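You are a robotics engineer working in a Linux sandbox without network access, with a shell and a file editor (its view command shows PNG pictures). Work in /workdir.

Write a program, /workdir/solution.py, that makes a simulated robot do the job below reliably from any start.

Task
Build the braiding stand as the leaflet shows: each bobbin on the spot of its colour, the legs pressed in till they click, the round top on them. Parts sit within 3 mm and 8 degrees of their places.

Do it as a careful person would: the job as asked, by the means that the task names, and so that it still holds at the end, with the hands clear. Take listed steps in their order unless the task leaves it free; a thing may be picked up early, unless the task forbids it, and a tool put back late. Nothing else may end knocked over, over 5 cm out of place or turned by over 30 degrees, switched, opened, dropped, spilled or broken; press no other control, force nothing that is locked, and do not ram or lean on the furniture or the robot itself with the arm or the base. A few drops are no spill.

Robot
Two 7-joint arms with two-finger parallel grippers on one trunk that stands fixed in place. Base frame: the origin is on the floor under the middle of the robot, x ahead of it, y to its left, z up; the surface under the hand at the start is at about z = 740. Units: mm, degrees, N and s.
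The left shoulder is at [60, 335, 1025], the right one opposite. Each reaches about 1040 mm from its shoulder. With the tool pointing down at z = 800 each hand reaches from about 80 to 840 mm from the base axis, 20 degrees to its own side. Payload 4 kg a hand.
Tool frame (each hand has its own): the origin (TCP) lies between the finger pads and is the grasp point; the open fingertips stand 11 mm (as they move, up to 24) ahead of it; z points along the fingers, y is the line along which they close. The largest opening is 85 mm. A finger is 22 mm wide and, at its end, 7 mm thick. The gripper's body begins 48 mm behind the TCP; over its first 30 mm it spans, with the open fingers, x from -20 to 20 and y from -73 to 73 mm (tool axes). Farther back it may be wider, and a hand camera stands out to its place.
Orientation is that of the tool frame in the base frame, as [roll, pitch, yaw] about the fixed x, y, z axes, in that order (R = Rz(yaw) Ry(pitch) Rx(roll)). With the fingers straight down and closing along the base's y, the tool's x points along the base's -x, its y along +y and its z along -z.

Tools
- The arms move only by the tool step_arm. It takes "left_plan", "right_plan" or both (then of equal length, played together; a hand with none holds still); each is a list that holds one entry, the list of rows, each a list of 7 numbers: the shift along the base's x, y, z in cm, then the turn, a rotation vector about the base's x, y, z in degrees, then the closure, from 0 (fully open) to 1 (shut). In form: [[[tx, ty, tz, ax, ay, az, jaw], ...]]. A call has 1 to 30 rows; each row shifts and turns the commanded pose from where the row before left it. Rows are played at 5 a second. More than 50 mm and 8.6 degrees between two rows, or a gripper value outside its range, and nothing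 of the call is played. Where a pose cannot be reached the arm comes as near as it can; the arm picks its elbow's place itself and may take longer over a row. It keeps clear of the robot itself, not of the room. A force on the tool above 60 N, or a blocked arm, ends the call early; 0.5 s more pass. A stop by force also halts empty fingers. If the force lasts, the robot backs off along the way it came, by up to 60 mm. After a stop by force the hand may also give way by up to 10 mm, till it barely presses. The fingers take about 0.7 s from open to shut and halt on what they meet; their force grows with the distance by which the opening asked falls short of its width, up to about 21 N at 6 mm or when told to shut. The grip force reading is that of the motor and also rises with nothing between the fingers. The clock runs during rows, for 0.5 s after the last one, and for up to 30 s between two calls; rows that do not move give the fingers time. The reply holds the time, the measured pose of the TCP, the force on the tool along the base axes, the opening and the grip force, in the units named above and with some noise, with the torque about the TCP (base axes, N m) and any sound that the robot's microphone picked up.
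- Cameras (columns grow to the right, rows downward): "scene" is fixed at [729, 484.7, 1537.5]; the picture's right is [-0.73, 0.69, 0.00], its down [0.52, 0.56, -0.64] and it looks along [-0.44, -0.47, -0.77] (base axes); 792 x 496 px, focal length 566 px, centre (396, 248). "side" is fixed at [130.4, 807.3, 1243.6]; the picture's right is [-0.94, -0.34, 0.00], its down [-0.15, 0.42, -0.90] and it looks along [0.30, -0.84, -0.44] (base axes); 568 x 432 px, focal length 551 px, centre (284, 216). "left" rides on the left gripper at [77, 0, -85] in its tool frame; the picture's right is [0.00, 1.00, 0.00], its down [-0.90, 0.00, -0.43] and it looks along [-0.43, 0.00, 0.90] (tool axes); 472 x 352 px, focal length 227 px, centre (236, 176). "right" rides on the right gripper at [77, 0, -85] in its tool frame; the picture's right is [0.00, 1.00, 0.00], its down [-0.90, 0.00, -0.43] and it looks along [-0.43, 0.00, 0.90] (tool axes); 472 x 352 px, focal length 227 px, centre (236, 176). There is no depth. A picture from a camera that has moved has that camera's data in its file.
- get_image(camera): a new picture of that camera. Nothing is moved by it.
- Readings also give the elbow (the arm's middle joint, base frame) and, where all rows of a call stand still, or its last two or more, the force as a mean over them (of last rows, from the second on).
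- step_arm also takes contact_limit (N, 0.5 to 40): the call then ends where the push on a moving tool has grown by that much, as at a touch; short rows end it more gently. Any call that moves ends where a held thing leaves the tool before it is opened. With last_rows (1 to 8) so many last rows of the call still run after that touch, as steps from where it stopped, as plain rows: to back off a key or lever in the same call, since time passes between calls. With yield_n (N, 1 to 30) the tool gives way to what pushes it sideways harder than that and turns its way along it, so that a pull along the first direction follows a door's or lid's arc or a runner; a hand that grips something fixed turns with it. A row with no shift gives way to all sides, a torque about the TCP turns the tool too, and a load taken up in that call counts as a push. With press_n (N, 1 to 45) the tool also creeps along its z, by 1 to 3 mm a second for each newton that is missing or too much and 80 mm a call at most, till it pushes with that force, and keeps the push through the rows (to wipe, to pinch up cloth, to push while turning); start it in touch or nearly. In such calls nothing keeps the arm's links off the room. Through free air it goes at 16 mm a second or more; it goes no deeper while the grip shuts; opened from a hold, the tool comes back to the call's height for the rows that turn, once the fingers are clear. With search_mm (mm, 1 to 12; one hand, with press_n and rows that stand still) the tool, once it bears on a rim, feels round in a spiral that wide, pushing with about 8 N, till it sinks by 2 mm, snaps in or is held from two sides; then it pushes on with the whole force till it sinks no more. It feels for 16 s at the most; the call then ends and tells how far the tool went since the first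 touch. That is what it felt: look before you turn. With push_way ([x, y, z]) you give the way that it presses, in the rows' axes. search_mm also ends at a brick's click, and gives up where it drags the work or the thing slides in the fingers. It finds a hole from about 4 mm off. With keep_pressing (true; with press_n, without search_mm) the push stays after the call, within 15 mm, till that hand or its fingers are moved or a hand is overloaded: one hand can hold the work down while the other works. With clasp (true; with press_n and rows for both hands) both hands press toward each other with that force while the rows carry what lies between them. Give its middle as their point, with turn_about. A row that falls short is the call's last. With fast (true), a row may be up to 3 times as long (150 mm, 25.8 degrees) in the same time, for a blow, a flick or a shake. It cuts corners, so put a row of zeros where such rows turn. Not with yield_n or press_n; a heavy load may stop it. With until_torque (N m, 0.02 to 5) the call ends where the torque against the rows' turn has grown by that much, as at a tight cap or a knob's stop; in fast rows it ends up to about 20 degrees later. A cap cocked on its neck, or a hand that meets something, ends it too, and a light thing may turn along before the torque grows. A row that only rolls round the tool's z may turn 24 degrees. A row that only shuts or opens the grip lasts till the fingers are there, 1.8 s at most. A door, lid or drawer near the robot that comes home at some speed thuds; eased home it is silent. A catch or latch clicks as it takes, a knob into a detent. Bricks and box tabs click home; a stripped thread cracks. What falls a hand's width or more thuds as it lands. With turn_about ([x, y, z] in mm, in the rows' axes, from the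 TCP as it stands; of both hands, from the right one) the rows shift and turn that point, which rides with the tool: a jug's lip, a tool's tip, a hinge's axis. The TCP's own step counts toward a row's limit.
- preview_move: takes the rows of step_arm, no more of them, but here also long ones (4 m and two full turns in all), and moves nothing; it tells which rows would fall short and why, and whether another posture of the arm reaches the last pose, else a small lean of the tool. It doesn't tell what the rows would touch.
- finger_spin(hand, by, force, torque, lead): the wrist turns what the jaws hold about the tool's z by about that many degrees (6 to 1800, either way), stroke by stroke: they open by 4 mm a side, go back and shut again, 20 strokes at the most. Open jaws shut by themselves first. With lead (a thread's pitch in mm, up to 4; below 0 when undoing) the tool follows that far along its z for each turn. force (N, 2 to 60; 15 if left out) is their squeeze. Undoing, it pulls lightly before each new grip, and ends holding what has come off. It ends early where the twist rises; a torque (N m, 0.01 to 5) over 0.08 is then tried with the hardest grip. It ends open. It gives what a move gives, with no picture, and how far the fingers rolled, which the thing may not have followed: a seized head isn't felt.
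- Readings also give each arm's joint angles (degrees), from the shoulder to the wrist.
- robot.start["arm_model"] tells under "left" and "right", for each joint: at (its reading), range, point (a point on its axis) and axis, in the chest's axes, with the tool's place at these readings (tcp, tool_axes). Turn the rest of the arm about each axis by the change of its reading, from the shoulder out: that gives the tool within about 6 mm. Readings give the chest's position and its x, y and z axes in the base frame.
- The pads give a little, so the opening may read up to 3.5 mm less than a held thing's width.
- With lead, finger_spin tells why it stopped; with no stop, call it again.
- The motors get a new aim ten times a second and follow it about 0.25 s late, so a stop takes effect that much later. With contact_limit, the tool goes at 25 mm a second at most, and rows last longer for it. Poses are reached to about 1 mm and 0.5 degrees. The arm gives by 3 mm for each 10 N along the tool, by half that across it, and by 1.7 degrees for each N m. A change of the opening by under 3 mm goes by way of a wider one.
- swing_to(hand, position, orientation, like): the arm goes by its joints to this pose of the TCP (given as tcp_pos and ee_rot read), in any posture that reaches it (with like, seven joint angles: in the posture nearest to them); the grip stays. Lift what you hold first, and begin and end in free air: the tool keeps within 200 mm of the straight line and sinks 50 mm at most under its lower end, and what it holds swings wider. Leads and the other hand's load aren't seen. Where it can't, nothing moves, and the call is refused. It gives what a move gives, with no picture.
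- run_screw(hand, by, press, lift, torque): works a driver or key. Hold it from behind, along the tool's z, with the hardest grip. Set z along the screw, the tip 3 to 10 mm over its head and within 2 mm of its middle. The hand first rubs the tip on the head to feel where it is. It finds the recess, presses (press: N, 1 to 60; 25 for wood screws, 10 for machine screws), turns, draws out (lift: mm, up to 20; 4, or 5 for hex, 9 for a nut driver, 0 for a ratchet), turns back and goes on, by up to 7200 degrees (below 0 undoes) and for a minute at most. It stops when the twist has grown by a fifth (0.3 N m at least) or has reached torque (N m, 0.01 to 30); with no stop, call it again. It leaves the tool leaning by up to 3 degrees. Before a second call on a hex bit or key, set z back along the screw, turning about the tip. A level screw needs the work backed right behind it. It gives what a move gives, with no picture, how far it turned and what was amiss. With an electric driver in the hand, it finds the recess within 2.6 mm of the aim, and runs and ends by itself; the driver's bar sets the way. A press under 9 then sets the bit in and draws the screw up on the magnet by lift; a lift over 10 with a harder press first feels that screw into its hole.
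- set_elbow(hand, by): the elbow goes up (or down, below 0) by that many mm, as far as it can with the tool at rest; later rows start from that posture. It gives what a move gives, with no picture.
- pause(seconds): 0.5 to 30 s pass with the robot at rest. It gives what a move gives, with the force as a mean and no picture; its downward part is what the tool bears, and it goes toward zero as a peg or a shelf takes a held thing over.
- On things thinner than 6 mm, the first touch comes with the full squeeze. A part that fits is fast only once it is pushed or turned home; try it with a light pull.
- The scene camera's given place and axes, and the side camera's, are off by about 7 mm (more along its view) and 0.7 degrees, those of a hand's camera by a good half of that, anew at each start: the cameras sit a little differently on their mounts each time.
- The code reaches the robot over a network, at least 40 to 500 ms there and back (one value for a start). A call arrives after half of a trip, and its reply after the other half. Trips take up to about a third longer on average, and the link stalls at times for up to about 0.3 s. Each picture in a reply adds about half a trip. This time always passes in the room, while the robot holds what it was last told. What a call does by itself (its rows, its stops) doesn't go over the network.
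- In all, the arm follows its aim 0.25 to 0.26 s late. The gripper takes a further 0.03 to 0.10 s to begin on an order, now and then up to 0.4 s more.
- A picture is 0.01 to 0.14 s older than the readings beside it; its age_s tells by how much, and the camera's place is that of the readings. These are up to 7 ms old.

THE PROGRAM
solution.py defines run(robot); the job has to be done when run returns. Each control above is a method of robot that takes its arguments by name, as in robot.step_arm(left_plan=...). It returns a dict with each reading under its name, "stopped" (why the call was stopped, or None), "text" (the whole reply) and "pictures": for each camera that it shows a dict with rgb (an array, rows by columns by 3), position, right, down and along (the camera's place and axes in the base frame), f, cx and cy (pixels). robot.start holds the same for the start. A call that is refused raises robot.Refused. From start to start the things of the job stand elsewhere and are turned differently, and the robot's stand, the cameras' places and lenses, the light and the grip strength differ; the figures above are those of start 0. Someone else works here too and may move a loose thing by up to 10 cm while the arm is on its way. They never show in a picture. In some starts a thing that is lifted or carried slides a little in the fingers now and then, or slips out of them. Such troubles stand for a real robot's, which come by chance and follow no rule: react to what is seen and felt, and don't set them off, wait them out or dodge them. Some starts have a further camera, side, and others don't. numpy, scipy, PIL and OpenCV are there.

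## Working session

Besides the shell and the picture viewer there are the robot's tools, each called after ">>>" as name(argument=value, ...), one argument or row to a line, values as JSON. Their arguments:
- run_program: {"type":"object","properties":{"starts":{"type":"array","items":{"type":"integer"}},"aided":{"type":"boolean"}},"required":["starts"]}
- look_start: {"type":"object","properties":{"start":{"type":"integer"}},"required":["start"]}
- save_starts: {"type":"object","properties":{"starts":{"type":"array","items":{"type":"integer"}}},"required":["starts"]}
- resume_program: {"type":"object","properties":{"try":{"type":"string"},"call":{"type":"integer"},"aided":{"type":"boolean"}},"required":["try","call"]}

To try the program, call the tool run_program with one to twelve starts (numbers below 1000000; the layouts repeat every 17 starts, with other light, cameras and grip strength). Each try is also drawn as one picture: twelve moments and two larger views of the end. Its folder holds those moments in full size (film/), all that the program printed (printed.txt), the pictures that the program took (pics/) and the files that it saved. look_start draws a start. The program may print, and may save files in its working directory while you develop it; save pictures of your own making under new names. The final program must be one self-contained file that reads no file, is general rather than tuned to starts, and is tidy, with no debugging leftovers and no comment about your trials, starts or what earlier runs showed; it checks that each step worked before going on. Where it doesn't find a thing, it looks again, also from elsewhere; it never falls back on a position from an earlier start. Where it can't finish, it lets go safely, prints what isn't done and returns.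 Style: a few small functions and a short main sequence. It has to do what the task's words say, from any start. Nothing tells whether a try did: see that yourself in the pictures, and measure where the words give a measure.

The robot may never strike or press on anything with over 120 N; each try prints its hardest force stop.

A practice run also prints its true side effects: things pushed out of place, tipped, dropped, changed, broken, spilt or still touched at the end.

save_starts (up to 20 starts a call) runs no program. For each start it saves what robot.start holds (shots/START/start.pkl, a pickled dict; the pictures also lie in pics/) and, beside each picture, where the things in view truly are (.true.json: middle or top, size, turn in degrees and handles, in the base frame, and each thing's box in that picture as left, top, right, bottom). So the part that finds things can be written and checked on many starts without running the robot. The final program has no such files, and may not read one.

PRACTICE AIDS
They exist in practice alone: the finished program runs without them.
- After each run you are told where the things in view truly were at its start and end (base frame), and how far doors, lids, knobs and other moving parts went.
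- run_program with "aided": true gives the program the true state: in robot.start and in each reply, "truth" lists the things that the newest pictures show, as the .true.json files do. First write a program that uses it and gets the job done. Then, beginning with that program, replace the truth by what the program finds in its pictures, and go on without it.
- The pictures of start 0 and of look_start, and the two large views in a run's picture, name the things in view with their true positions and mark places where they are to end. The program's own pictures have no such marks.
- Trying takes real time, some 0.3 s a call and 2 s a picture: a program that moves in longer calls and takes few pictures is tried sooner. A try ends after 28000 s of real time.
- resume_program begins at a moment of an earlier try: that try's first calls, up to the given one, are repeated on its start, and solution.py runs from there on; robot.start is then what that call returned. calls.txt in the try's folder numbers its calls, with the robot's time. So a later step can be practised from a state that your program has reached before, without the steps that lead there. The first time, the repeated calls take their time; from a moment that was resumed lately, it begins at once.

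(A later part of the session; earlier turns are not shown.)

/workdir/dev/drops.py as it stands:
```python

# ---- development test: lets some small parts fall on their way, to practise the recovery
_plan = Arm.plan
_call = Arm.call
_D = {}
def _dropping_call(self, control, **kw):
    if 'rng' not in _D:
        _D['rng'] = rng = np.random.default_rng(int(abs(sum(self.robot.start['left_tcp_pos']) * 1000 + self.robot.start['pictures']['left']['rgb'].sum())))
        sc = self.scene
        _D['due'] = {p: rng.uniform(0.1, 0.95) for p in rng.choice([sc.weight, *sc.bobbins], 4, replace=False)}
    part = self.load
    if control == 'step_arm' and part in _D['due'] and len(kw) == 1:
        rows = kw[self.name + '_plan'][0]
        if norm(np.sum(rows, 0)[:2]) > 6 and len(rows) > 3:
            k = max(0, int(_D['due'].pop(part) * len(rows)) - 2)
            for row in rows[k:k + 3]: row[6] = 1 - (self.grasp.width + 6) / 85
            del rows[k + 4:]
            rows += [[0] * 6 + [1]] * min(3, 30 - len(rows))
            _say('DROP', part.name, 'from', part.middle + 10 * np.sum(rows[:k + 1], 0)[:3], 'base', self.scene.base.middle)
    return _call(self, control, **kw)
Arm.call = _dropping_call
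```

```bash
cd /workdir; ls; ls runs | tail -20; cat mk.sh; wc -l dev/*.py; grep -n SLIDE runs/032_start1065/trace.txt | head
```

```text
dev
mk.sh
old
pics
runs
shots
solution.py
start0
tmp
024_start140
024_start141
024_start142
024_start143
024_start144
024_start145
025_start144
030_start1024
030_start1026
030_start1029
030_start1034
030_start1049
030_start1052
030_start1056
030_start1065
030_start1069
030_start144
031_start1056
031_start1065
032_start1065
#!/bin/bash
cd /workdir; cat dev/[a-h]_*.py > solution.py; [ "$1" = final ] || cat dev/hook.py >> solution.py; [ "$1" = drop ] && cat dev/drops.py >> solution.py; python -c "import solution" && wc -l solution.py
  107 dev/a_geometry.py
  118 dev/b_shapes.py
  198 dev/c_vision.py
   10 dev/calls.py
    8 dev/case.py
   34 dev/collect.py
   14 dev/colstat.py
   18 dev/d_hand.py
   21 dev/drops.py
  266 dev/e_scene.py
  205 dev/f_arm.py
   36 dev/fit0.py
   46 dev/fit1.py
  475 dev/g_job.py
   79 dev/hook.py
   13 dev/mont.py
   29 dev/off.py
    5 dev/see.py
    6 dev/shots.py
   12 dev/slides.py
   17 dev/t_cal.py
   33 dev/t_col.py
   22 dev/t_find.py
   15 dev/t_find2.py
   23 dev/t_find3.py
   32 dev/t_hand.py
   30 dev/t_prof.py
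   17 dev/t_prof2.py
   28 dev/x_shapes.py
   43 dev/xlib.py
 1960 total
25:[81 568s p24] choose_slide ===== SLIDE blue bobbin at [612.9 160.5 758.4] tilt 90.3/90 err [-0.1 -1.5  0.4] left in part [35.6  0.  16. ] at [612.7 163.5 791.8] z [ -0.   0. -10.] y [-10.   -0.6   0. ] shift [ -8.7 -13.4   0. ] (12s)
```

```bash
cd /workdir; cat dev/g_job.py
```

```text
# ---------------------------------------------------------------- looking about

def call_on(arm, arms):
    """Parks the other arm, so that this one has the table to itself."""
    for each in arms:
        if each is not arm or arm.twisted():
            each.park()


def view_from(arm, target, distance, lean, roll):
    """A picture of the target, with the tool leaning forward and inward as given, clear of all things."""
    way = (lean[0], -arm.side * lean[1], -1)
    T = arm.aimed(target, distance, way, roll * np.sign(arm.roll))
    arm.travel_toward(raised(T, max(0, arm.scene.relief().overlap(T[None], arm.body(), 20)[0] + 20)))
    return arm.look()


def view_beside(arm, T):
    """A picture from a little to the side of this pose; with one from the pose, it tells distances."""
    aside = np.array([T @ pose((0, y, 0)) for y in (-70, 70)])
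    lifts = np.maximum(arm.scene.relief(least=50).overlap(aside, arm.body(), 14) + 20, 0)
    best = np.argmin(lifts + posture(arm.side, aside)[0] / 10 + 80 * norm(range_used(arm.side, aside), axis=0))
    arm.travel_toward(raised(aside[best], lifts[best]))
    return arm.look()


def sweep(arm, arms):
    """Pictures of this arm's half of the table."""
    call_on(arm, arms)
    return [view_from(arm, np.array([x, y * arm.side, TABLE_Z]), 420, (x / 3000, 0), 110)
            for x, y in ((330, 380), (620, 380), (620, 90), (330, 90))]


def circle_round(place, arms, arm=None, distance=350):
    """Pictures of one place from several sides; unless an arm is named, by the nearer one."""
    arm = arm or max(arms, key=lambda arm: arm.side * place[1])
    call_on(arm, arms)
    return [view_from(arm, np.array([*place[:2], TABLE_Z + MAT_TOP]), distance, lean, roll)
            for lean, roll in (((0.1, 0.45), 130), ((0.4, 0), 75), ((0, 0.1), 15), ((0.25, -0.15), 130))]


def tune(arm, views, guess):
    """Calibrates the arm's camera on pictures of the base, if they agree, and tells whether they do."""
    scene, before = arm.scene, arm.lens.mount
    scene.prepare(views, scene.base)
    T = calibrate(arm.lens, views, [search(BASE, [view], [guess], (18, 18, 0), 6, FLAT)[0] for view in views])
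    if min(likeness(BASE, T, [view])[0] for view in views) < SURE:
        arm.lens.mount = before
        return False
    arm.lens.cast = colour_cast(views, T)
    scene.move(scene.base, T)
    return True


def set_up(arm, arms):
    """Finds the base and calibrates the arm's camera on it from high up; gives the pictures taken."""
    scene = arm.scene
    for _ in range(3):
        views = sweep(arm, arms)
        T, score = max((scene.find(scene.base, [view]) for view in views), key=lambda pair: pair[1])
        if score > SEEN:
            views += circle_round(T[:3, 3], arms, arm)
            if tune(arm, views[-4:], T):
                return views
    raise Trouble(f"the {arm.name} camera doesn't find the base")


def locate(thing, arms, views=()):
    """Finds a thing in these pictures or near where it last was, else anywhere on the table."""
    scene, views = arms[0].scene, list(views) or circle_round(thing.middle, arms)
    for next_arm in [*arms, None]:
        T, score = scene.find(thing, views)
        if GLIMPSED < score < SURE:
            views += circle_round(apply(T, thing.shape.middle), arms)
            T, score = scene.find(thing, views)
        if score > (SURE if next_arm or thing is scene.base else SEEN):
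            return scene.move(thing, T)
        if next_arm:
            views += sweep(next_arm, arms)
    raise Trouble(f"the {thing.name} is nowhere to be seen")


def survey(scene, arms):
    """Finds all things; then it is safe to calibrate the cameras from close by as well."""
    taken = {arm: set_up(arm, arms) for arm in arms}
    for thing in scene.things:
        if thing.lost:
            locate(thing, arms, sum(taken.values(), []))
    for arm in arms[::-1]:
        tune(arm, taken[arm][-4:] + circle_round(scene.base.middle, arms, arm, 170), scene.base.pose)


def inspect(scene, arms):
    """Looks the stand over; a part that has left its place counts as not done."""
    views = circle_round(scene.base.middle, arms)
    if not scene.confirm(scene.base, views):
        locate(scene.base, arms, views)
    for part in [scene.weight, *scene.bobbins, scene.top]:
        part.done = scene.confirm(part, views)


# ---------------------------------------------------------------- choosing a grasp

def turns(T, step):
    return np.array([spun(T, degrees) for degrees in range(0, 360, step or 15)])


def effort(arm, poses, relief, body, slant=0.15):
    """What each pose costs in strain, tilt and closeness to things; infinite where it won't do."""
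    tilt = np.degrees(np.arccos(-poses[:, 2, 2].clip(-1, 1)))
    cost = np.maximum(strain(arm.side, poses), strain(arm.side, raised(poses, 70))) + (tilt / 40) ** 2
    cost += abs(posture(arm.side, poses)[2] - arm.roll) / 400
    cost[(tilt > 60) | (abs(poses[:, 2, 1]) > slant)] = np.inf
    for margin, price in ((2, np.inf), (4, 4), (8, 2), (16, 1)):
        open_ = np.isfinite(cost)
        cost[open_] += np.where(relief.overlap(poses[open_], body, margin) > -1.5, price, 0)
    return cost


def easiest(arm, poses, costs, via=None, tries=3):
    """The cheapest of the poses that the arm can really reach, or None."""
    return next((poses[k] for k in np.argsort(costs)[:tries]
                 if np.isfinite(costs[k]) and arm.can_reach(poses[k], via)), None)


def hand_about(grasp):
    """Points of a hand that opens and shuts for this grasp."""
    return np.vstack([hand_points(grasp.opening), hand_points(grasp.width)])


def choose_grasp(part, goal, arms):
    """An arm, a grasp and the pose for it, with which the part can be brought to the goal; else None."""
    scene, plans = arms[0].scene, []
    relief, places = scene.relief(part), [turns(T, 0) for T in (scene.settled(part), goal)]
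    for arm, grasp in product(arms, part.kind.grasps):
        ends, body = [place @ grasp.pose for place in places], hand_about(grasp)
        costs = [effort(arm, poses, relief, body) for poses in ends]
        if part.missed is not None and norm(ends[0][0, :3, 3] - part.missed[:3, 3]) < 40:
            costs[0][abs(ends[0][:, :3, 1] @ part.missed[:3, 1]) > 0.9] = np.inf
        plans.append((grasp.cost + costs[0].min() + costs[1].min(), arm, grasp, ends, costs))
    tried = set()
    for cost, arm, grasp, ends, costs in sorted(plans, key=lambda plan: plan[0]):
        attitude = arm, grasp.pose[:3, :3].tobytes(), grasp.pose[1, 3] > 1
        if np.isfinite(cost) and attitude not in tried and len(tried) < 8:
            tried.add(attitude)
            call_on(arm, arms)
            start = easiest(arm, ends[0], costs[0])
            if start is not None and easiest(arm, ends[1], costs[1], via=start) is not None:
                return arm, grasp, start


def free_spots(part, arms):
    """Poses on the mat in which the part has room and is easy to take: standing, and lying for each arm."""
    scene, shape, found = arms[0].scene, part.shape, []
    relief, centres = scene.relief(part), grid(range(-120, 121, 20), range(-320, 321, 20), [MAT_TOP])
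    lying = [(55 if shape is LEG else 45, [arm]) for arm in arms]
    for lean, takers in {TOP: [], LEG: lying}.get(shape, [(0, arms), *lying]):
        ways = [spun(pointing(way), 180) for way in (circle(1, 8) if lean else [UP])]
        feet = [apply(T, shape.middle) * (1, 1, 0) + apply(T, shape.hull)[:, 2].min() * UP for T in ways]
        spots = np.vstack([pose(centres - foot) @ T for T, foot in zip(ways, feet)])
        ends = spots[:, :2, 3], spots[:, :2, 3] + 2 * shape.middle[2] * spots[:, :2, 2]
        spots = scene.board.pose @ spots[(np.abs(ends) < BOARD_HALF - 30).all((0, 2))]
        spots = spots[relief.overlap(spots, shape.hull, 16) < 3]
        grasp = grasps(part.kind.grasps[0].width, [part.kind.held], [lean])[-1]
        costs = np.min([effort(arm, spots @ grasp.pose, relief, hand_about(grasp)) for arm in takers], 0)
        costs += sum(relief.overlap(spots, shape.hull, margin) > 3 for margin in (30, 50, 80)) / 2
        distances = norm(spots[:, :3, 3] - part.pose[:3, 3], axis=1)
        costs += np.where(distances > 30, distances / 400, np.inf)
        if np.isfinite(costs).any():
            found.append((lean + costs.min(), spots[costs.argmin()]))
    return [spot for _, spot in sorted(found, key=lambda pair: pair[0])]


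def slides(part, arms):
    """The shifts along the ground after which a lying part can be taken, and what taking it then costs."""
    scene, (radius, _, length) = arms[0].scene, part.shape.hull.max(0)
    relief, T = scene.relief(part), scene.settled(part)
    shifts = np.vstack([circle(distance, 120) for distance in (16, 24, 40, 70, 110, 160, 230)])
    track = np.linspace(0, shifts, 21)[1:, :, None] + apply(T, np.linspace(0, UP * length, 21))
    gaps = track[..., 2] - relief.under(track, 2 * int(radius / 4)) - radius
    on_table = apply(inv(scene.board.pose), track[-1])[..., 0].min(1) > -BOARD_HALF[0] - 30
    shifts = shifts[(abs(gaps.min(2)) < 6).all(0) & on_table]
    costs = [grasp.cost + effort(arm, pose(shifts) @ place @ grasp.pose, relief, hand_about(grasp))
             for arm, grasp, place in product(arms, part.kind.grasps, turns(T, 180))]
    return shifts, np.min(costs, 0) + norm(shifts, axis=1) / 40


def choose_slide(part, arms):
    """An arm, a hold astride the lying part, the pose for it, and a shift that frees the part; else None."""
    scene, (radius, _, length), plans = arms[0].scene, part.shape.hull.max(0), []
    relief, (shifts, costs) = scene.relief(part), slides(part, arms)
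    shifts, costs = shifts[np.argsort(costs)[:40]], np.sort(costs)[:40]
    for arm, share, lean in product(arms, (0.5, 0.2, 0.8) if part.shape is LEG else (0.42,), (90, 70, 110)):
        for side in (1, -1):
            grasp = Grasp(pose(UP * share * length, (0, side * lean, 0)) @ DOWN @ pose(UP * -(23 + 0.7 * radius)),
                          1.4 * radius, 1.4 * radius, abs(lean - 90) / 10)
            starts = turns(scene.settled(part), 0) @ grasp.pose
            for start in starts[np.isfinite(effort(arm, starts, relief, hand_about(grasp), 0.55))]:
                way = [effort(arm, pose(t * shifts) @ start, relief, hand_about(grasp), 0.55) for t in np.linspace(0, 1, 6)]
                total = costs + np.max(way, 0) + grasp.cost + 15 * abs(start[2, 1])
                if np.isfinite(total).any():
                    plans.append((total.min(), arm, grasp, start, shifts[total.argmin()]))
    return min(plans, key=lambda plan: plan[0])[1:] if plans else None


# ---------------------------------------------------------------- handling a part

def aim(arm, part, planned):
    """Measures the part anew from two close places, and gives the pose for the grasp, set right by that."""
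    scene = arm.scene
    grip = inv(scene.settled(part)) @ planned
    views = [view_beside(arm, raised(planned, 70))]
    arm.travel(raised(planned, 55))
    views.append(arm.look())
    if not scene.confirm(part, views):
        raise Trouble(f"the {part.name} isn't where it was")
    scene.review(views, part)
    T = scene.settled(part) @ grip
    if norm(difference(planned, T)[1]) > 12 or scene.relief(part).overlap(T[None], hand_about(arm.grasp), 0) > 1:
        raise Trouble(f"the {part.name} needs another grasp")
    return T


def pick(part, arm, grasp, planned):
    arm.grasp = grasp
    arm.set_opening(grasp.opening)
    T = aim(arm, part, planned)
    arm.go(raised(T, 40))
    if arm.go(T, contact_limit=4):
        arm.go(raised(arm.pose, 1))
    part.lost, part.missed = True, T
    if norm(difference(arm.pose, T)[0]) > 6:
        raise Trouble(f"the hand doesn't get to the {part.name}")
    arm.set_opening(0)
    if abs(arm.read("gripper_width") - grasp.width) > 5.5:
        raise Trouble(f"the fingers didn't close on the {part.name}")
    arm.origin = part.pose if part.shape is TOP else arm.scene.settled(part)
    arm.load, arm.grip, part.missed = part, inv(arm.pose) @ arm.origin, None
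    arm.scene.move(part, arm.origin)
    if part.shape is not LEG:
        check_grip(arm, first=True)
    arm.go(raised(arm.pose, 15))


def check_grip(arm, first=False):
    """Measures how the part sits in the fingers; gives the picture.

    One picture tells little of distance. So at first the part's height is taken as known,
    and later it is taken to slide downward rather than to the side.
    """
    part, view, tool = arm.load, arm.look(), arm.pose
    arm.scene.prepare([view], part)
    axes = np.transpose([np.cross(tool[:3, 1], UP), tool[:3, 1], UP])
    spread = (1.5, 1.5, 0.3, 0.5, 0.5, 3) if first else (0.5, 0.7, 3, 0.5, 0.3, 2)
    guesses = part.variants() if part.shape is TOP else [part.pose]
    near = search(part.shape, [view], guesses, (2, 2, 0) if first else (0, 0, 8), 2, spread, axes)
    sight = unit(part.middle - view.eye)
    nudged = search(part.shape, [view], [part.pose], (4, 2, 0), 2, (1.5, 1.5, 0.3, 0.5, 0.5, 0.5),
                    np.transpose([np.cross(tool[:3, 1], sight), tool[:3, 1], sight]))
    swung = [raised(tool @ pose(turn=(0, turn, 0)) @ arm.grip, -18) for turn in range(-24, 25, 2)]
    aside = 0 if part.shape is LEG else 8
    far = search(part.shape, [view], swung, (aside, 0, 24), 2, (0.3 + aside / 3, 2, 3, 1, 2, 1), axes)
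    T, score = steady(steady(near, nudged, 0.12), far, 0.17)
    if score > SEEN:
        part.pose, arm.grip = T, inv(tool) @ T
    return view


def over(arm, goal, height):
    """The tool's pose, with the least turn, that holds the part this high over the goal."""
    step = arm.load.shape.symmetry or 0.01
    return raised(spun(goal, step * round(heading(inv(goal) @ arm.load.pose) / step)), height) @ inv(arm.grip)


def roomy_pose(arm, goal):
    """The tool's pose that holds the part at the goal, turned so that the hand has room there."""
    part = arm.load
    poses = turns(goal, part.shape.symmetry) @ inv(arm.grip)
    costs = effort(arm, raised(poses, 3), arm.scene.relief(part), hand_about(arm.grasp))
    end = easiest(arm, poses, costs, tries=10)
    if end is None:
        raise Trouble(f"there is no room for the hand that sets the {part.name} down")
    return end


def check_base(arm):
    """Measures the held part and the base in one picture."""
    if not arm.scene.confirm(arm.scene.base, [check_grip(arm)]):
        raise Trouble("the base isn't where it was")


def pass_base(arm):
    """The top hides the base from straight above; so it is held to one side for a look at the base."""
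    poses = raised(turns(arm.scene.place_of(arm.load), 0), 40) @ inv(arm.grip) @ pose((0, 4.5 * arm.grip[1, 3], 0))
    costs = effort(arm, poses, arm.scene.relief(arm.load), arm.body())
    arm.travel_toward(poses[np.argmin(costs + norm(poses[:, :3, 3] - arm.pose[:3, 3], axis=1) / 200)])
    check_base(arm)


def line_up(arm):
    """Brings the held part just over its place, steering by the pictures, or till it touches."""
    part, scene = arm.load, arm.scene
    check = check_grip if part is scene.top else check_base
    if part is scene.top:
        pass_base(arm)
    arm.travel(raised(roomy_pose(arm, scene.place_of(part)), part.kind.entry + 30))
    check(arm)
    for share in (1, 0.8, 0.6, 0.6):
        shift, turn = difference(arm.pose, over(arm, scene.place_of(part), part.kind.entry + 7))
        if arm.go(moved(arm.pose, share * shift, share * turn), contact_limit=4):
            break
        check(arm)
        shift, turn = difference(part.pose, over(arm, scene.place_of(part), 0) @ arm.grip)
        if norm(shift[:2]) < 0.9 and norm(turn[:2]) < 2 and abs(turn[2]) < 0.9:
            break


def lower(arm, goal):
    """Lowers the held part till it bears, feeling for the way in if it stops early; tells whether it is in."""
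    part = arm.load

    def is_in():
        return part.clicked or part.pose[2, 3] - goal[2, 3] < part.kind.entry / 2

    if not part.clicked:
        arm.go(raised(arm.pose, goal[2, 3] - part.pose[2, 3] - 12), contact_limit=9)
    if not is_in():
        arm.press(8, search_mm=4)
    return is_in()


def insert(arm):
    """Puts the held part into its seat, and tells whether it went home.

    A leg is pressed till it clicks; where no click is heard, a light pull tells whether it is fast.
    """
    part = arm.load
    line_up(arm)
    is_in = lower(arm, arm.scene.place_of(part))
    if part.shape is not LEG:
        return is_in
    if is_in and not part.clicked:
        arm.press(18)
    if not part.clicked:
        part.clicked = arm.go(raised(arm.pose, 12), contact_limit=4.5)
    return part.clicked


def let_go(arm):
    """Opens the fingers a little, and takes the hand up and away."""
    arm.load = None
    arm.set_opening(arm.grasp.opening)
    arm.go(raised(arm.pose, 65))


def set_down(arm, goal):
    arm.travel(raised(roomy_pose(arm, goal), 20))
    lower(arm, goal)
    let_go(arm)


def slide(part, arm, grasp, planned, shift):
    """Rests the fingertips astride a lying part, and draws it along."""
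    arm.grasp = grasp
    arm.set_opening(grasp.opening)
    T = aim(arm, part, planned)
    arm.go(raised(T, 25))
    part.lost, part.missed = True, None
    if arm.go(T @ pose(UP * 6), contact_limit=3):
        T = arm.pose @ pose(UP * 2)
        arm.play([arm.pose, T, moved(T, shift)], contact_limit=16)
    let_go(arm)


def empty_hand(arm, arms):
    """After trouble, what the hand holds goes back or onto the mat, or else straight down till it bears."""
    if arm.load and not arm.load.clicked:
        arm.load.lost = True
        for goal in sorted([arm.origin, *free_spots(arm.load, arms)], key=lambda T: not upright(T)):
            with suppress(Trouble):
                if arm.load:
                    set_down(arm, goal)
    if arm.opening == 0:
        arm.load = None
        if arm.read("gripper_width") > 8:
            arm.go(raised(arm.pose, TABLE_Z - arm.pose[2, 3]), contact_limit=4)
        let_go(arm)


# ---------------------------------------------------------------- the job

def rearrange(part, scene, arms):
    """Brings a part that is in an awkward place to where it is easier to take."""
    for spot in free_spots(part, arms):
        plan = (upright(spot) or not upright(part.pose)) and choose_grasp(part, spot, arms)
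        if plan:
            pick(part, *plan)
            return set_down(plan[0], spot)
    plan = not upright(part.pose) and choose_slide(part, arms)
    if plan:
        call_on(plan[0], arms)
        return slide(part, *plan)
    part.lost, part.missed = True, None
    raise Trouble(f"no hand can bring the {part.name} to its place")


def fit_in(part, scene, arms):
    """One go at taking a part and putting it in its seat."""
    plan = choose_grasp(part, scene.place_of(part), arms)
    if not plan:
        rearrange(part, scene, arms)
        raise Trouble(f"the {part.name} had to be moved first")
    arm = plan[0]
    pick(part, *plan)
    if not any(insert(arm) for _ in range(3)):
        raise Trouble(f"the {part.name} doesn't go into its place")
    let_go(arm)
    if part.shape is not LEG:
        views = [arm.look(), view_beside(arm, arm.pose)]
        if not (scene.confirm(part, views) and scene.in_place(part)):
            scene.base.lost = part.lost = True
            raise Trouble(f"the {part.name} isn't seen in its place")


def install(part, scene, arms):
    """Tries till the part is in its seat, or till the same trouble keeps coming up."""
    troubles = []
    while not part.done:
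        try:
            for arm in arms:
                empty_hand(arm, arms)
            for thing in (scene.base, part):
                if thing.lost and not thing.clicked:
                    locate(thing, arms)
            if not (part.clicked if part.shape is LEG else scene.in_place(part)):
                fit_in(part, scene, arms)
            part.done, part.lost, part.pose = True, False, scene.place_of(part)
        except Trouble as trouble:
            troubles.append(str(trouble))
            if troubles.count(str(trouble)) == 5 or len(troubles) == 15:
                raise
            print(f"Trying again: {trouble}.")


def share_out_holes(scene):
    """The leg nearest to the base goes to the farthest hole, so that none is carried over another."""
    way = np.mean([leg.middle for leg in scene.legs], 0) - scene.base.middle
    scene.legs.sort(key=lambda leg: leg.middle @ way)
    seats = sorted((pose((*hole, 6)) for hole in HOLES), key=lambda seat: (scene.base.pose @ seat)[:3, 3] @ way)
    for leg, seat in zip(scene.legs, seats):
        leg.seat = seat


def run(robot):
    scene = Scene()
    arms = [Arm(robot, name, scene) for name in ("right", "left")]
    try:
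        survey(scene, arms)
        share_out_holes(scene)
        for _ in range(3):
            for part in scene.to_do():
                install(part, scene, arms)
            inspect(scene, arms)
            if not scene.to_do():
                break
    except Trouble as trouble:
        print(f"Giving up: {trouble}.")
    for arm in arms:
        with suppress(Trouble):
            empty_hand(arm, arms)
            arm.park()
    left = ", ".join(part.name for part in scene.to_do())
    print(f"Not in place: {left}." if left else "The braiding stand is built.")
```

```bash
cd /workdir; cut -c1-260 runs/032_start1065/trace.txt | sed -n 1,70p; cat runs/032_start1065/printed.txt
```

```text
[26 448s p8] calibrate [ 1.5  0.9 -2.3  0.1  0.  -0.2] [0.59, 0.64, 0.65, 0.63] at [461.8   5.1 772.7] tilt 0.2/0 err [ 1.8  0.1 -0.3] 
[26 448s p8] tune right True 
[52 488s p16] calibrate [ 0.5  2.9 -9.2 -0.1  0.   0.1] [0.59, 0.62, 0.59, 0.61] at [459.6   4.6 772.4] tilt 0.1/0 err [-0.4 -0.4 -0.6] 
[52 488s p16] tune left True 
[52 488s p16] find board 0.63 at [437.9   5.3 754.2] tilt 0.2/0 err [-2.1  0.3 -1.8] 
[52 488s p16] find leaflet 0.70 at [650.7 116.4 874. ] tilt 0.0/0 err [-91.3 -10.6   1. ] (3s)
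[52 488s p16] find round top 0.74 at [ 504.9 -241.3  771.7] tilt 0.3/0 err [-0.1 -1.3 -1.3] (4s)
[52 488s p16] find leg 1 0.63 at [530.1 202.9 861.8] tilt 0.2/0 err [ 0.1 -2.1  1.8] (7s)
[52 488s p16] find leg 2 0.60 at [460.6 203.5 862.4] tilt 0.1/0 err [ 0.6 -1.5  2.4] (7s)
[52 488s p16] find leg 3 0.65 at [460.7 263.1 862.8] tilt 0.1/0 err [ 0.7 -1.9  2.8] (6s)
[52 488s p16] find leg 4 0.61 at [530.5 262.7 861.9] tilt 0.2/0 err [ 0.5 -2.3  1.9] (5s)
[52 488s p16] find red bobbin 0.70 at [391.6   5.  792.2] tilt 2.4/0 err [ 0.6 -0.   1.2] 
[52 488s p16] find green bobbin 0.74 at [461.7  75.4 792.6] tilt 5.2/0 err [1.7 0.4 1.6] 
[52 488s p16] find yellow bobbin 0.70 at [532.8   4.2 791.2] tilt 5.2/0 err [ 1.8 -0.8  0.2] 
[52 488s p16] find blue bobbin 0.57 at [612.9 160.5 758.4] tilt 90.3/90 err [-0.1 -1.5  0.4] (23s)
[52 488s p16] find counterweight 0.60 at [459.2   4.8 787.3] tilt 3.0/0 err [-0.8 -0.2 -0.7] 
[66 540s p20] calibrate [ 0.9  1.8 -8.9 -0.3 -0.1  0. ] [0.83, 0.82, 0.85, 0.84, 0.89, 0.87, 0.92, 0.9] at [459.9   4.5 772.9] tilt 0.0/0 err [-0.1 -0.5 -0.1] 
[66 540s p20] tune left True 
[81 568s p24] calibrate [ 0.7  1.3 -1.7  0.2  0.1 -0.1] [0.83, 0.87, 0.84, 0.85, 0.92, 0.9, 0.93, 0.89] at [462.    5.3 773.3] tilt 0.1/0 err [2.  0.3 0.3] 
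[81 568s p24] tune right True 
[81 568s p24] choose_grasp ===== blue bobbin NONE (4s)
[81 568s p24] choose_grasp ===== blue bobbin NONE 
[81 568s p24] choose_grasp ===== blue bobbin NONE 
[81 568s p24] choose_grasp ===== blue bobbin NONE 
[81 568s p24] choose_slide ===== SLIDE blue bobbin at [612.9 160.5 758.4] tilt 90.3/90 err [-0.1 -1.5  0.4] left in part [35.6  0.  16. ] at [612.7 163.5 791.8] z [ -0.   0. -10.] y [-10.   -0.6   0. ] shift [ -8.7 -13.4   0. ] (12s)
[92 608s p26] confirm blue bobbin True 0.70 (0.70/0.70) at [612.5 161.6 757.7] tilt 90.0/90 err [-0.5 -0.4 -0.3] 
[94 612s p26]    > stopped in row 1 (left hand): touch {'contact_limit': 3} [[-0.5, 0.4, 0.7]]
[97 616s p26] PRINT Trying again: the blue bobbin had to be moved first.
[111 635s p30] find blue bobbin 0.59 at [627.5 148.3 756.7] tilt 90.1/90 err [ 0.5 -0.7 -1.3] 
[111 635s p30] choose_grasp ===== blue bobbin NONE (3s)
[111 635s p30] choose_grasp ===== blue bobbin NONE 
[113 635s p30] choose_grasp ===== blue bobbin left w38/52 in part [ -0. -10.  19.] [ 0. 10. -0.] at [624.9 148.2 765.9] z [ 2.6  0.1 -9.7] posture [522.4  27.6 -35. ] 
[120 657s p32] confirm blue bobbin True 0.71 (0.71/0.71) at [626.9 148.5 757.2] tilt 89.9/90 err [-0.1 -0.5 -0.8] 
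[124 663s p33] check_grip 0.76/0.75 0.76/0.76 w 38.1 grip [-0.2  0.4  9. ] TRUE [ 0.8 -0.5  7.5] axis [-0.5 57.3] at [626.4 147.  756.3] tilt 90.0/90 err [-0.6 -1.  -1.7] off [162.9 231.6 -16.1] 
[130 674s p33]    > stopped in row 1 (left hand): touch {'contact_limit': 9} [[-1.9, -0.6, 2.0]]
[132 677s p33] PRINT Trying again: the blue bobbin had to be moved first.
[136 686s p33] choose_grasp ===== blue bobbin right w36/50 in part [-5.7  0.  27.2] [ 5.7  0.  -8.2] at [328.2 203.9 774.6] z [ 8.2 -0.1 -5.7] posture [545.5  60.3 142.3] (5s)
[138 695s p33]    > right hand out of reach, approached as far as the arm can: row 24 (row 24: the arm would meet the other arm; short by 23.0 mm and 2.0 degrees) {} [[-0.2, -0.1, -0.9]]
[139 696s p33]    > right hand out of reach, approached as far as the arm can: row 1 (row 1: the arm would meet the other arm; short by 24.0 mm and 3.0 degrees) {} [[-0.9, -0.2, 1.2]]
[140 696s p33]    > right hand out of reach, approached as far as the arm can: row 1 (row 1: the arm would meet the other arm; short by 23.0 mm and 3.0 degrees) {} [[-0.2, -0.5, -0.1]]
[141 697s p33]    > right hand out of reach, approached as far as the arm can: row 1 (row 1: the arm would meet the other arm; short by 23.0 mm and 3.0 degrees) {} [[0.2, -0.3, -0.3]]
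[142 698s p33]    > right hand out of reach, approached as far as the arm can: row 1 (row 1: the arm would meet the other arm; short by 23.0 mm and 3.0 degrees) {} [[-0.8, 0.8, -0.2]]
[143 699s p33]    > right hand out of reach, approached as far as the arm can: row 1 (row 1: the arm would meet the other arm; short by 25.0 mm and 3.0 degrees) {} [[0.6, 0.2, -0.4]]
[144 700s p33]    > right hand out of reach, approached as far as the arm can: row 1 (row 1: the arm would meet the other arm; short by 24.0 mm and 3.0 degrees) {} [[0.5, 0.9, 0.3]]
[145 700s p33]    > right hand out of reach, approached as far as the arm can: row 1 (row 1: the arm would meet the other arm; short by 24.0 mm and 3.0 degrees) {} [[0.2, 0.1, 0.0]]
[146 701s p33]    > right hand out of reach, approached as far as the arm can: row 1 (row 1: the arm would meet the other arm; short by 22.0 mm and 3.0 degrees) {} [[0.3, -0.1, -0.4]]
[147 702s p33]    > right hand out of reach, approached as far as the arm can: row 1 (row 1: the arm would meet the other arm; short by 24.0 mm and 3.0 degrees) {} [[0.2, 0.0, 0.0]]
[148 703s p33]    > right hand out of reach, approached as far as the arm can: row 1 (row 1: the arm would meet the other arm; short by 24.0 mm and 3.0 degrees) {} [[-1.0, 0.6, 0.5]]
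[149 704s p33]    > right hand out of reach, approached as far as the arm can: row 1 (row 1: the arm would meet the other arm; short by 24.0 mm and 3.0 degrees) {} [[-0.2, -1.1, 0.1]]
[153 706s p35] confirm blue bobbin True 0.72 (0.72/0.72) at [338.4 202.9 771.2] tilt 90.1/90 err [1.4 0.9 1.2] 
[157 712s p36] check_grip 0.75/0.75 0.75/0.76 w 35.2 grip [-0.2 -0.3  9.9] TRUE [-0.6 -0.   7.5] axis [-32.9  -1. ] at [338.2 203.3 769. ] tilt 90.0/90 err [ 2.2  0.3 -1. ] off [-105.9  266.9   -3.4] 
[163 721s p37] check_grip 0.77/0.80 0.77/0.82 w 35.2 grip [-1.1 -1.   8.2] TRUE [-1.4  0.3  7.9] axis [-32.8  -1.1] at [460.1 -64.4 844.7] tilt 0.2/179 err [ 1.1  0.6 -0.3] off [-1.5  0.3 53.5] 
[163 721s p37] confirm base True 0.82 (0.82/0.82) at [462.5   5.1 773.2] tilt 0.1/0 err [2.5 0.1 0.2] 
[165 724s p38] check_grip 0.85/0.85 0.85/0.86 w 35.2 grip [-1.1 -1.7  7.8] TRUE [-0.8 -0.2  7.2] axis [-32.8  -1.1] at [462.9 -64.8 818.8] tilt 0.2/180 err [ 0.9  1.2 -0.2] off [ 0.8  0.2 27.6] 
[165 724s p38] confirm base True 0.80 (0.80/0.80) at [462.5   5.3 773.4] tilt 0.1/0 err [2.5 0.3 0.4] 
[166 726s p38]    > stopped in row 1 (right hand): touch {'contact_limit': 9} [[-1.9, 0.3, 0.2]]
[166 726s p38] insert True short 0.5 
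[172 732s p40] confirm blue bobbin True 0.88 (0.88/0.88) at [462.8 -64.3 791.1] tilt 0.4/180 err [ 1.8 -0.3  0.1] 
[176 746s p40] SWING right [[-65.1, 31.6, -64.9, 69.0, 28.4, 96.0, -62.9], [-29.8, 19.3, 1.1, 71.1, -0.2, 89.7, -39.1]] time_s: 745.5 left_tcp_pos: [449.6, 563.5, 1108.8] left_ee_r
[178 746s p40] choose_grasp ===== leg 2 left w18/32 in part [ -0.   0. 170.] [  0.   0. -10.] at [460.5 203.4 930.4] z [ -0.   0. -10.] posture [473.4  56.4  26.8] (4s)
[186 755s p42] confirm leg 2 True 0.75 (0.75/0.77) at [460.  204.1 860.8] tilt 0.3/0 err [-0.  -0.9  0.8] 
[196 768s p43] check_grip 0.69/0.70 0.69/0.70 w 18.2 grip [ 0.1  0.  68.2] TRUE [-1.1  0.1 68.5] axis [0.1 0. ] at [420.3 -35.2 904.3] tilt 0.4/1 err [ 0.3 -1.2  0.3] off [ 0.3  2.1 44. ] 
[196 768s p43] confirm base True 0.84 (0.84/0.85) at [460.4   4.6 773.2] tilt 0.1/0 err [ 0.4 -0.4  0.2] 
[198 771s p44] check_grip 0.69/0.69 0.69/0.69 w 18.2 grip [ 0.   0.  68.4] TRUE [-0.9 -0.4 68.7] axis [0.1 0.1] at [417.9 -38.  880.3] tilt 0.2/0 err [-0.1 -1.   0.3] off [-0.2 -1.3 20.2] 
[198 771s p44] confirm base True 0.62 (0.62/0.63) at [460.5   4.5 773. ] tilt 0.1/0 err [ 0.5 -0.5  0. ] 
[200 772s p45] check_grip 0.71/0.71 0.71/0.70 w 18.2 grip [ 0.2 -0.2 66.6] TRUE [-0.7  0.  68.6] axis [-0.  0.] at [418.4 -36.8 882. ] tilt 0.3/0 err [ 0.4 -0.8  2. ] off [-0.3  0.6 22. ] 
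[200 772s p45] confirm base True 0.63 (0.63/0.63) at [460.6   4.5 772.9] tilt 0.1/0 err [ 0.6 -0.5 -0.1] 
[201 774s p45]    > heard: snap | stopped in row 1 (left hand): touch {'contact_limit': 9} [[1.1, 0.6, -0.4]]
[201 774s p45] insert True short 2.2 
[205 777s p45] choose_grasp ===== leg 1 left w18/32 in part [ -0.   0. 170.] [  0.   0. -10.] at [530.  202.8 929.8] z [ -0.   0. -10.] posture [533.4  61.7  44.3] (4s)
Trying again: the blue bobbin had to be moved first.
Trying again: the blue bobbin had to be moved first.
The braiding stand is built.
```

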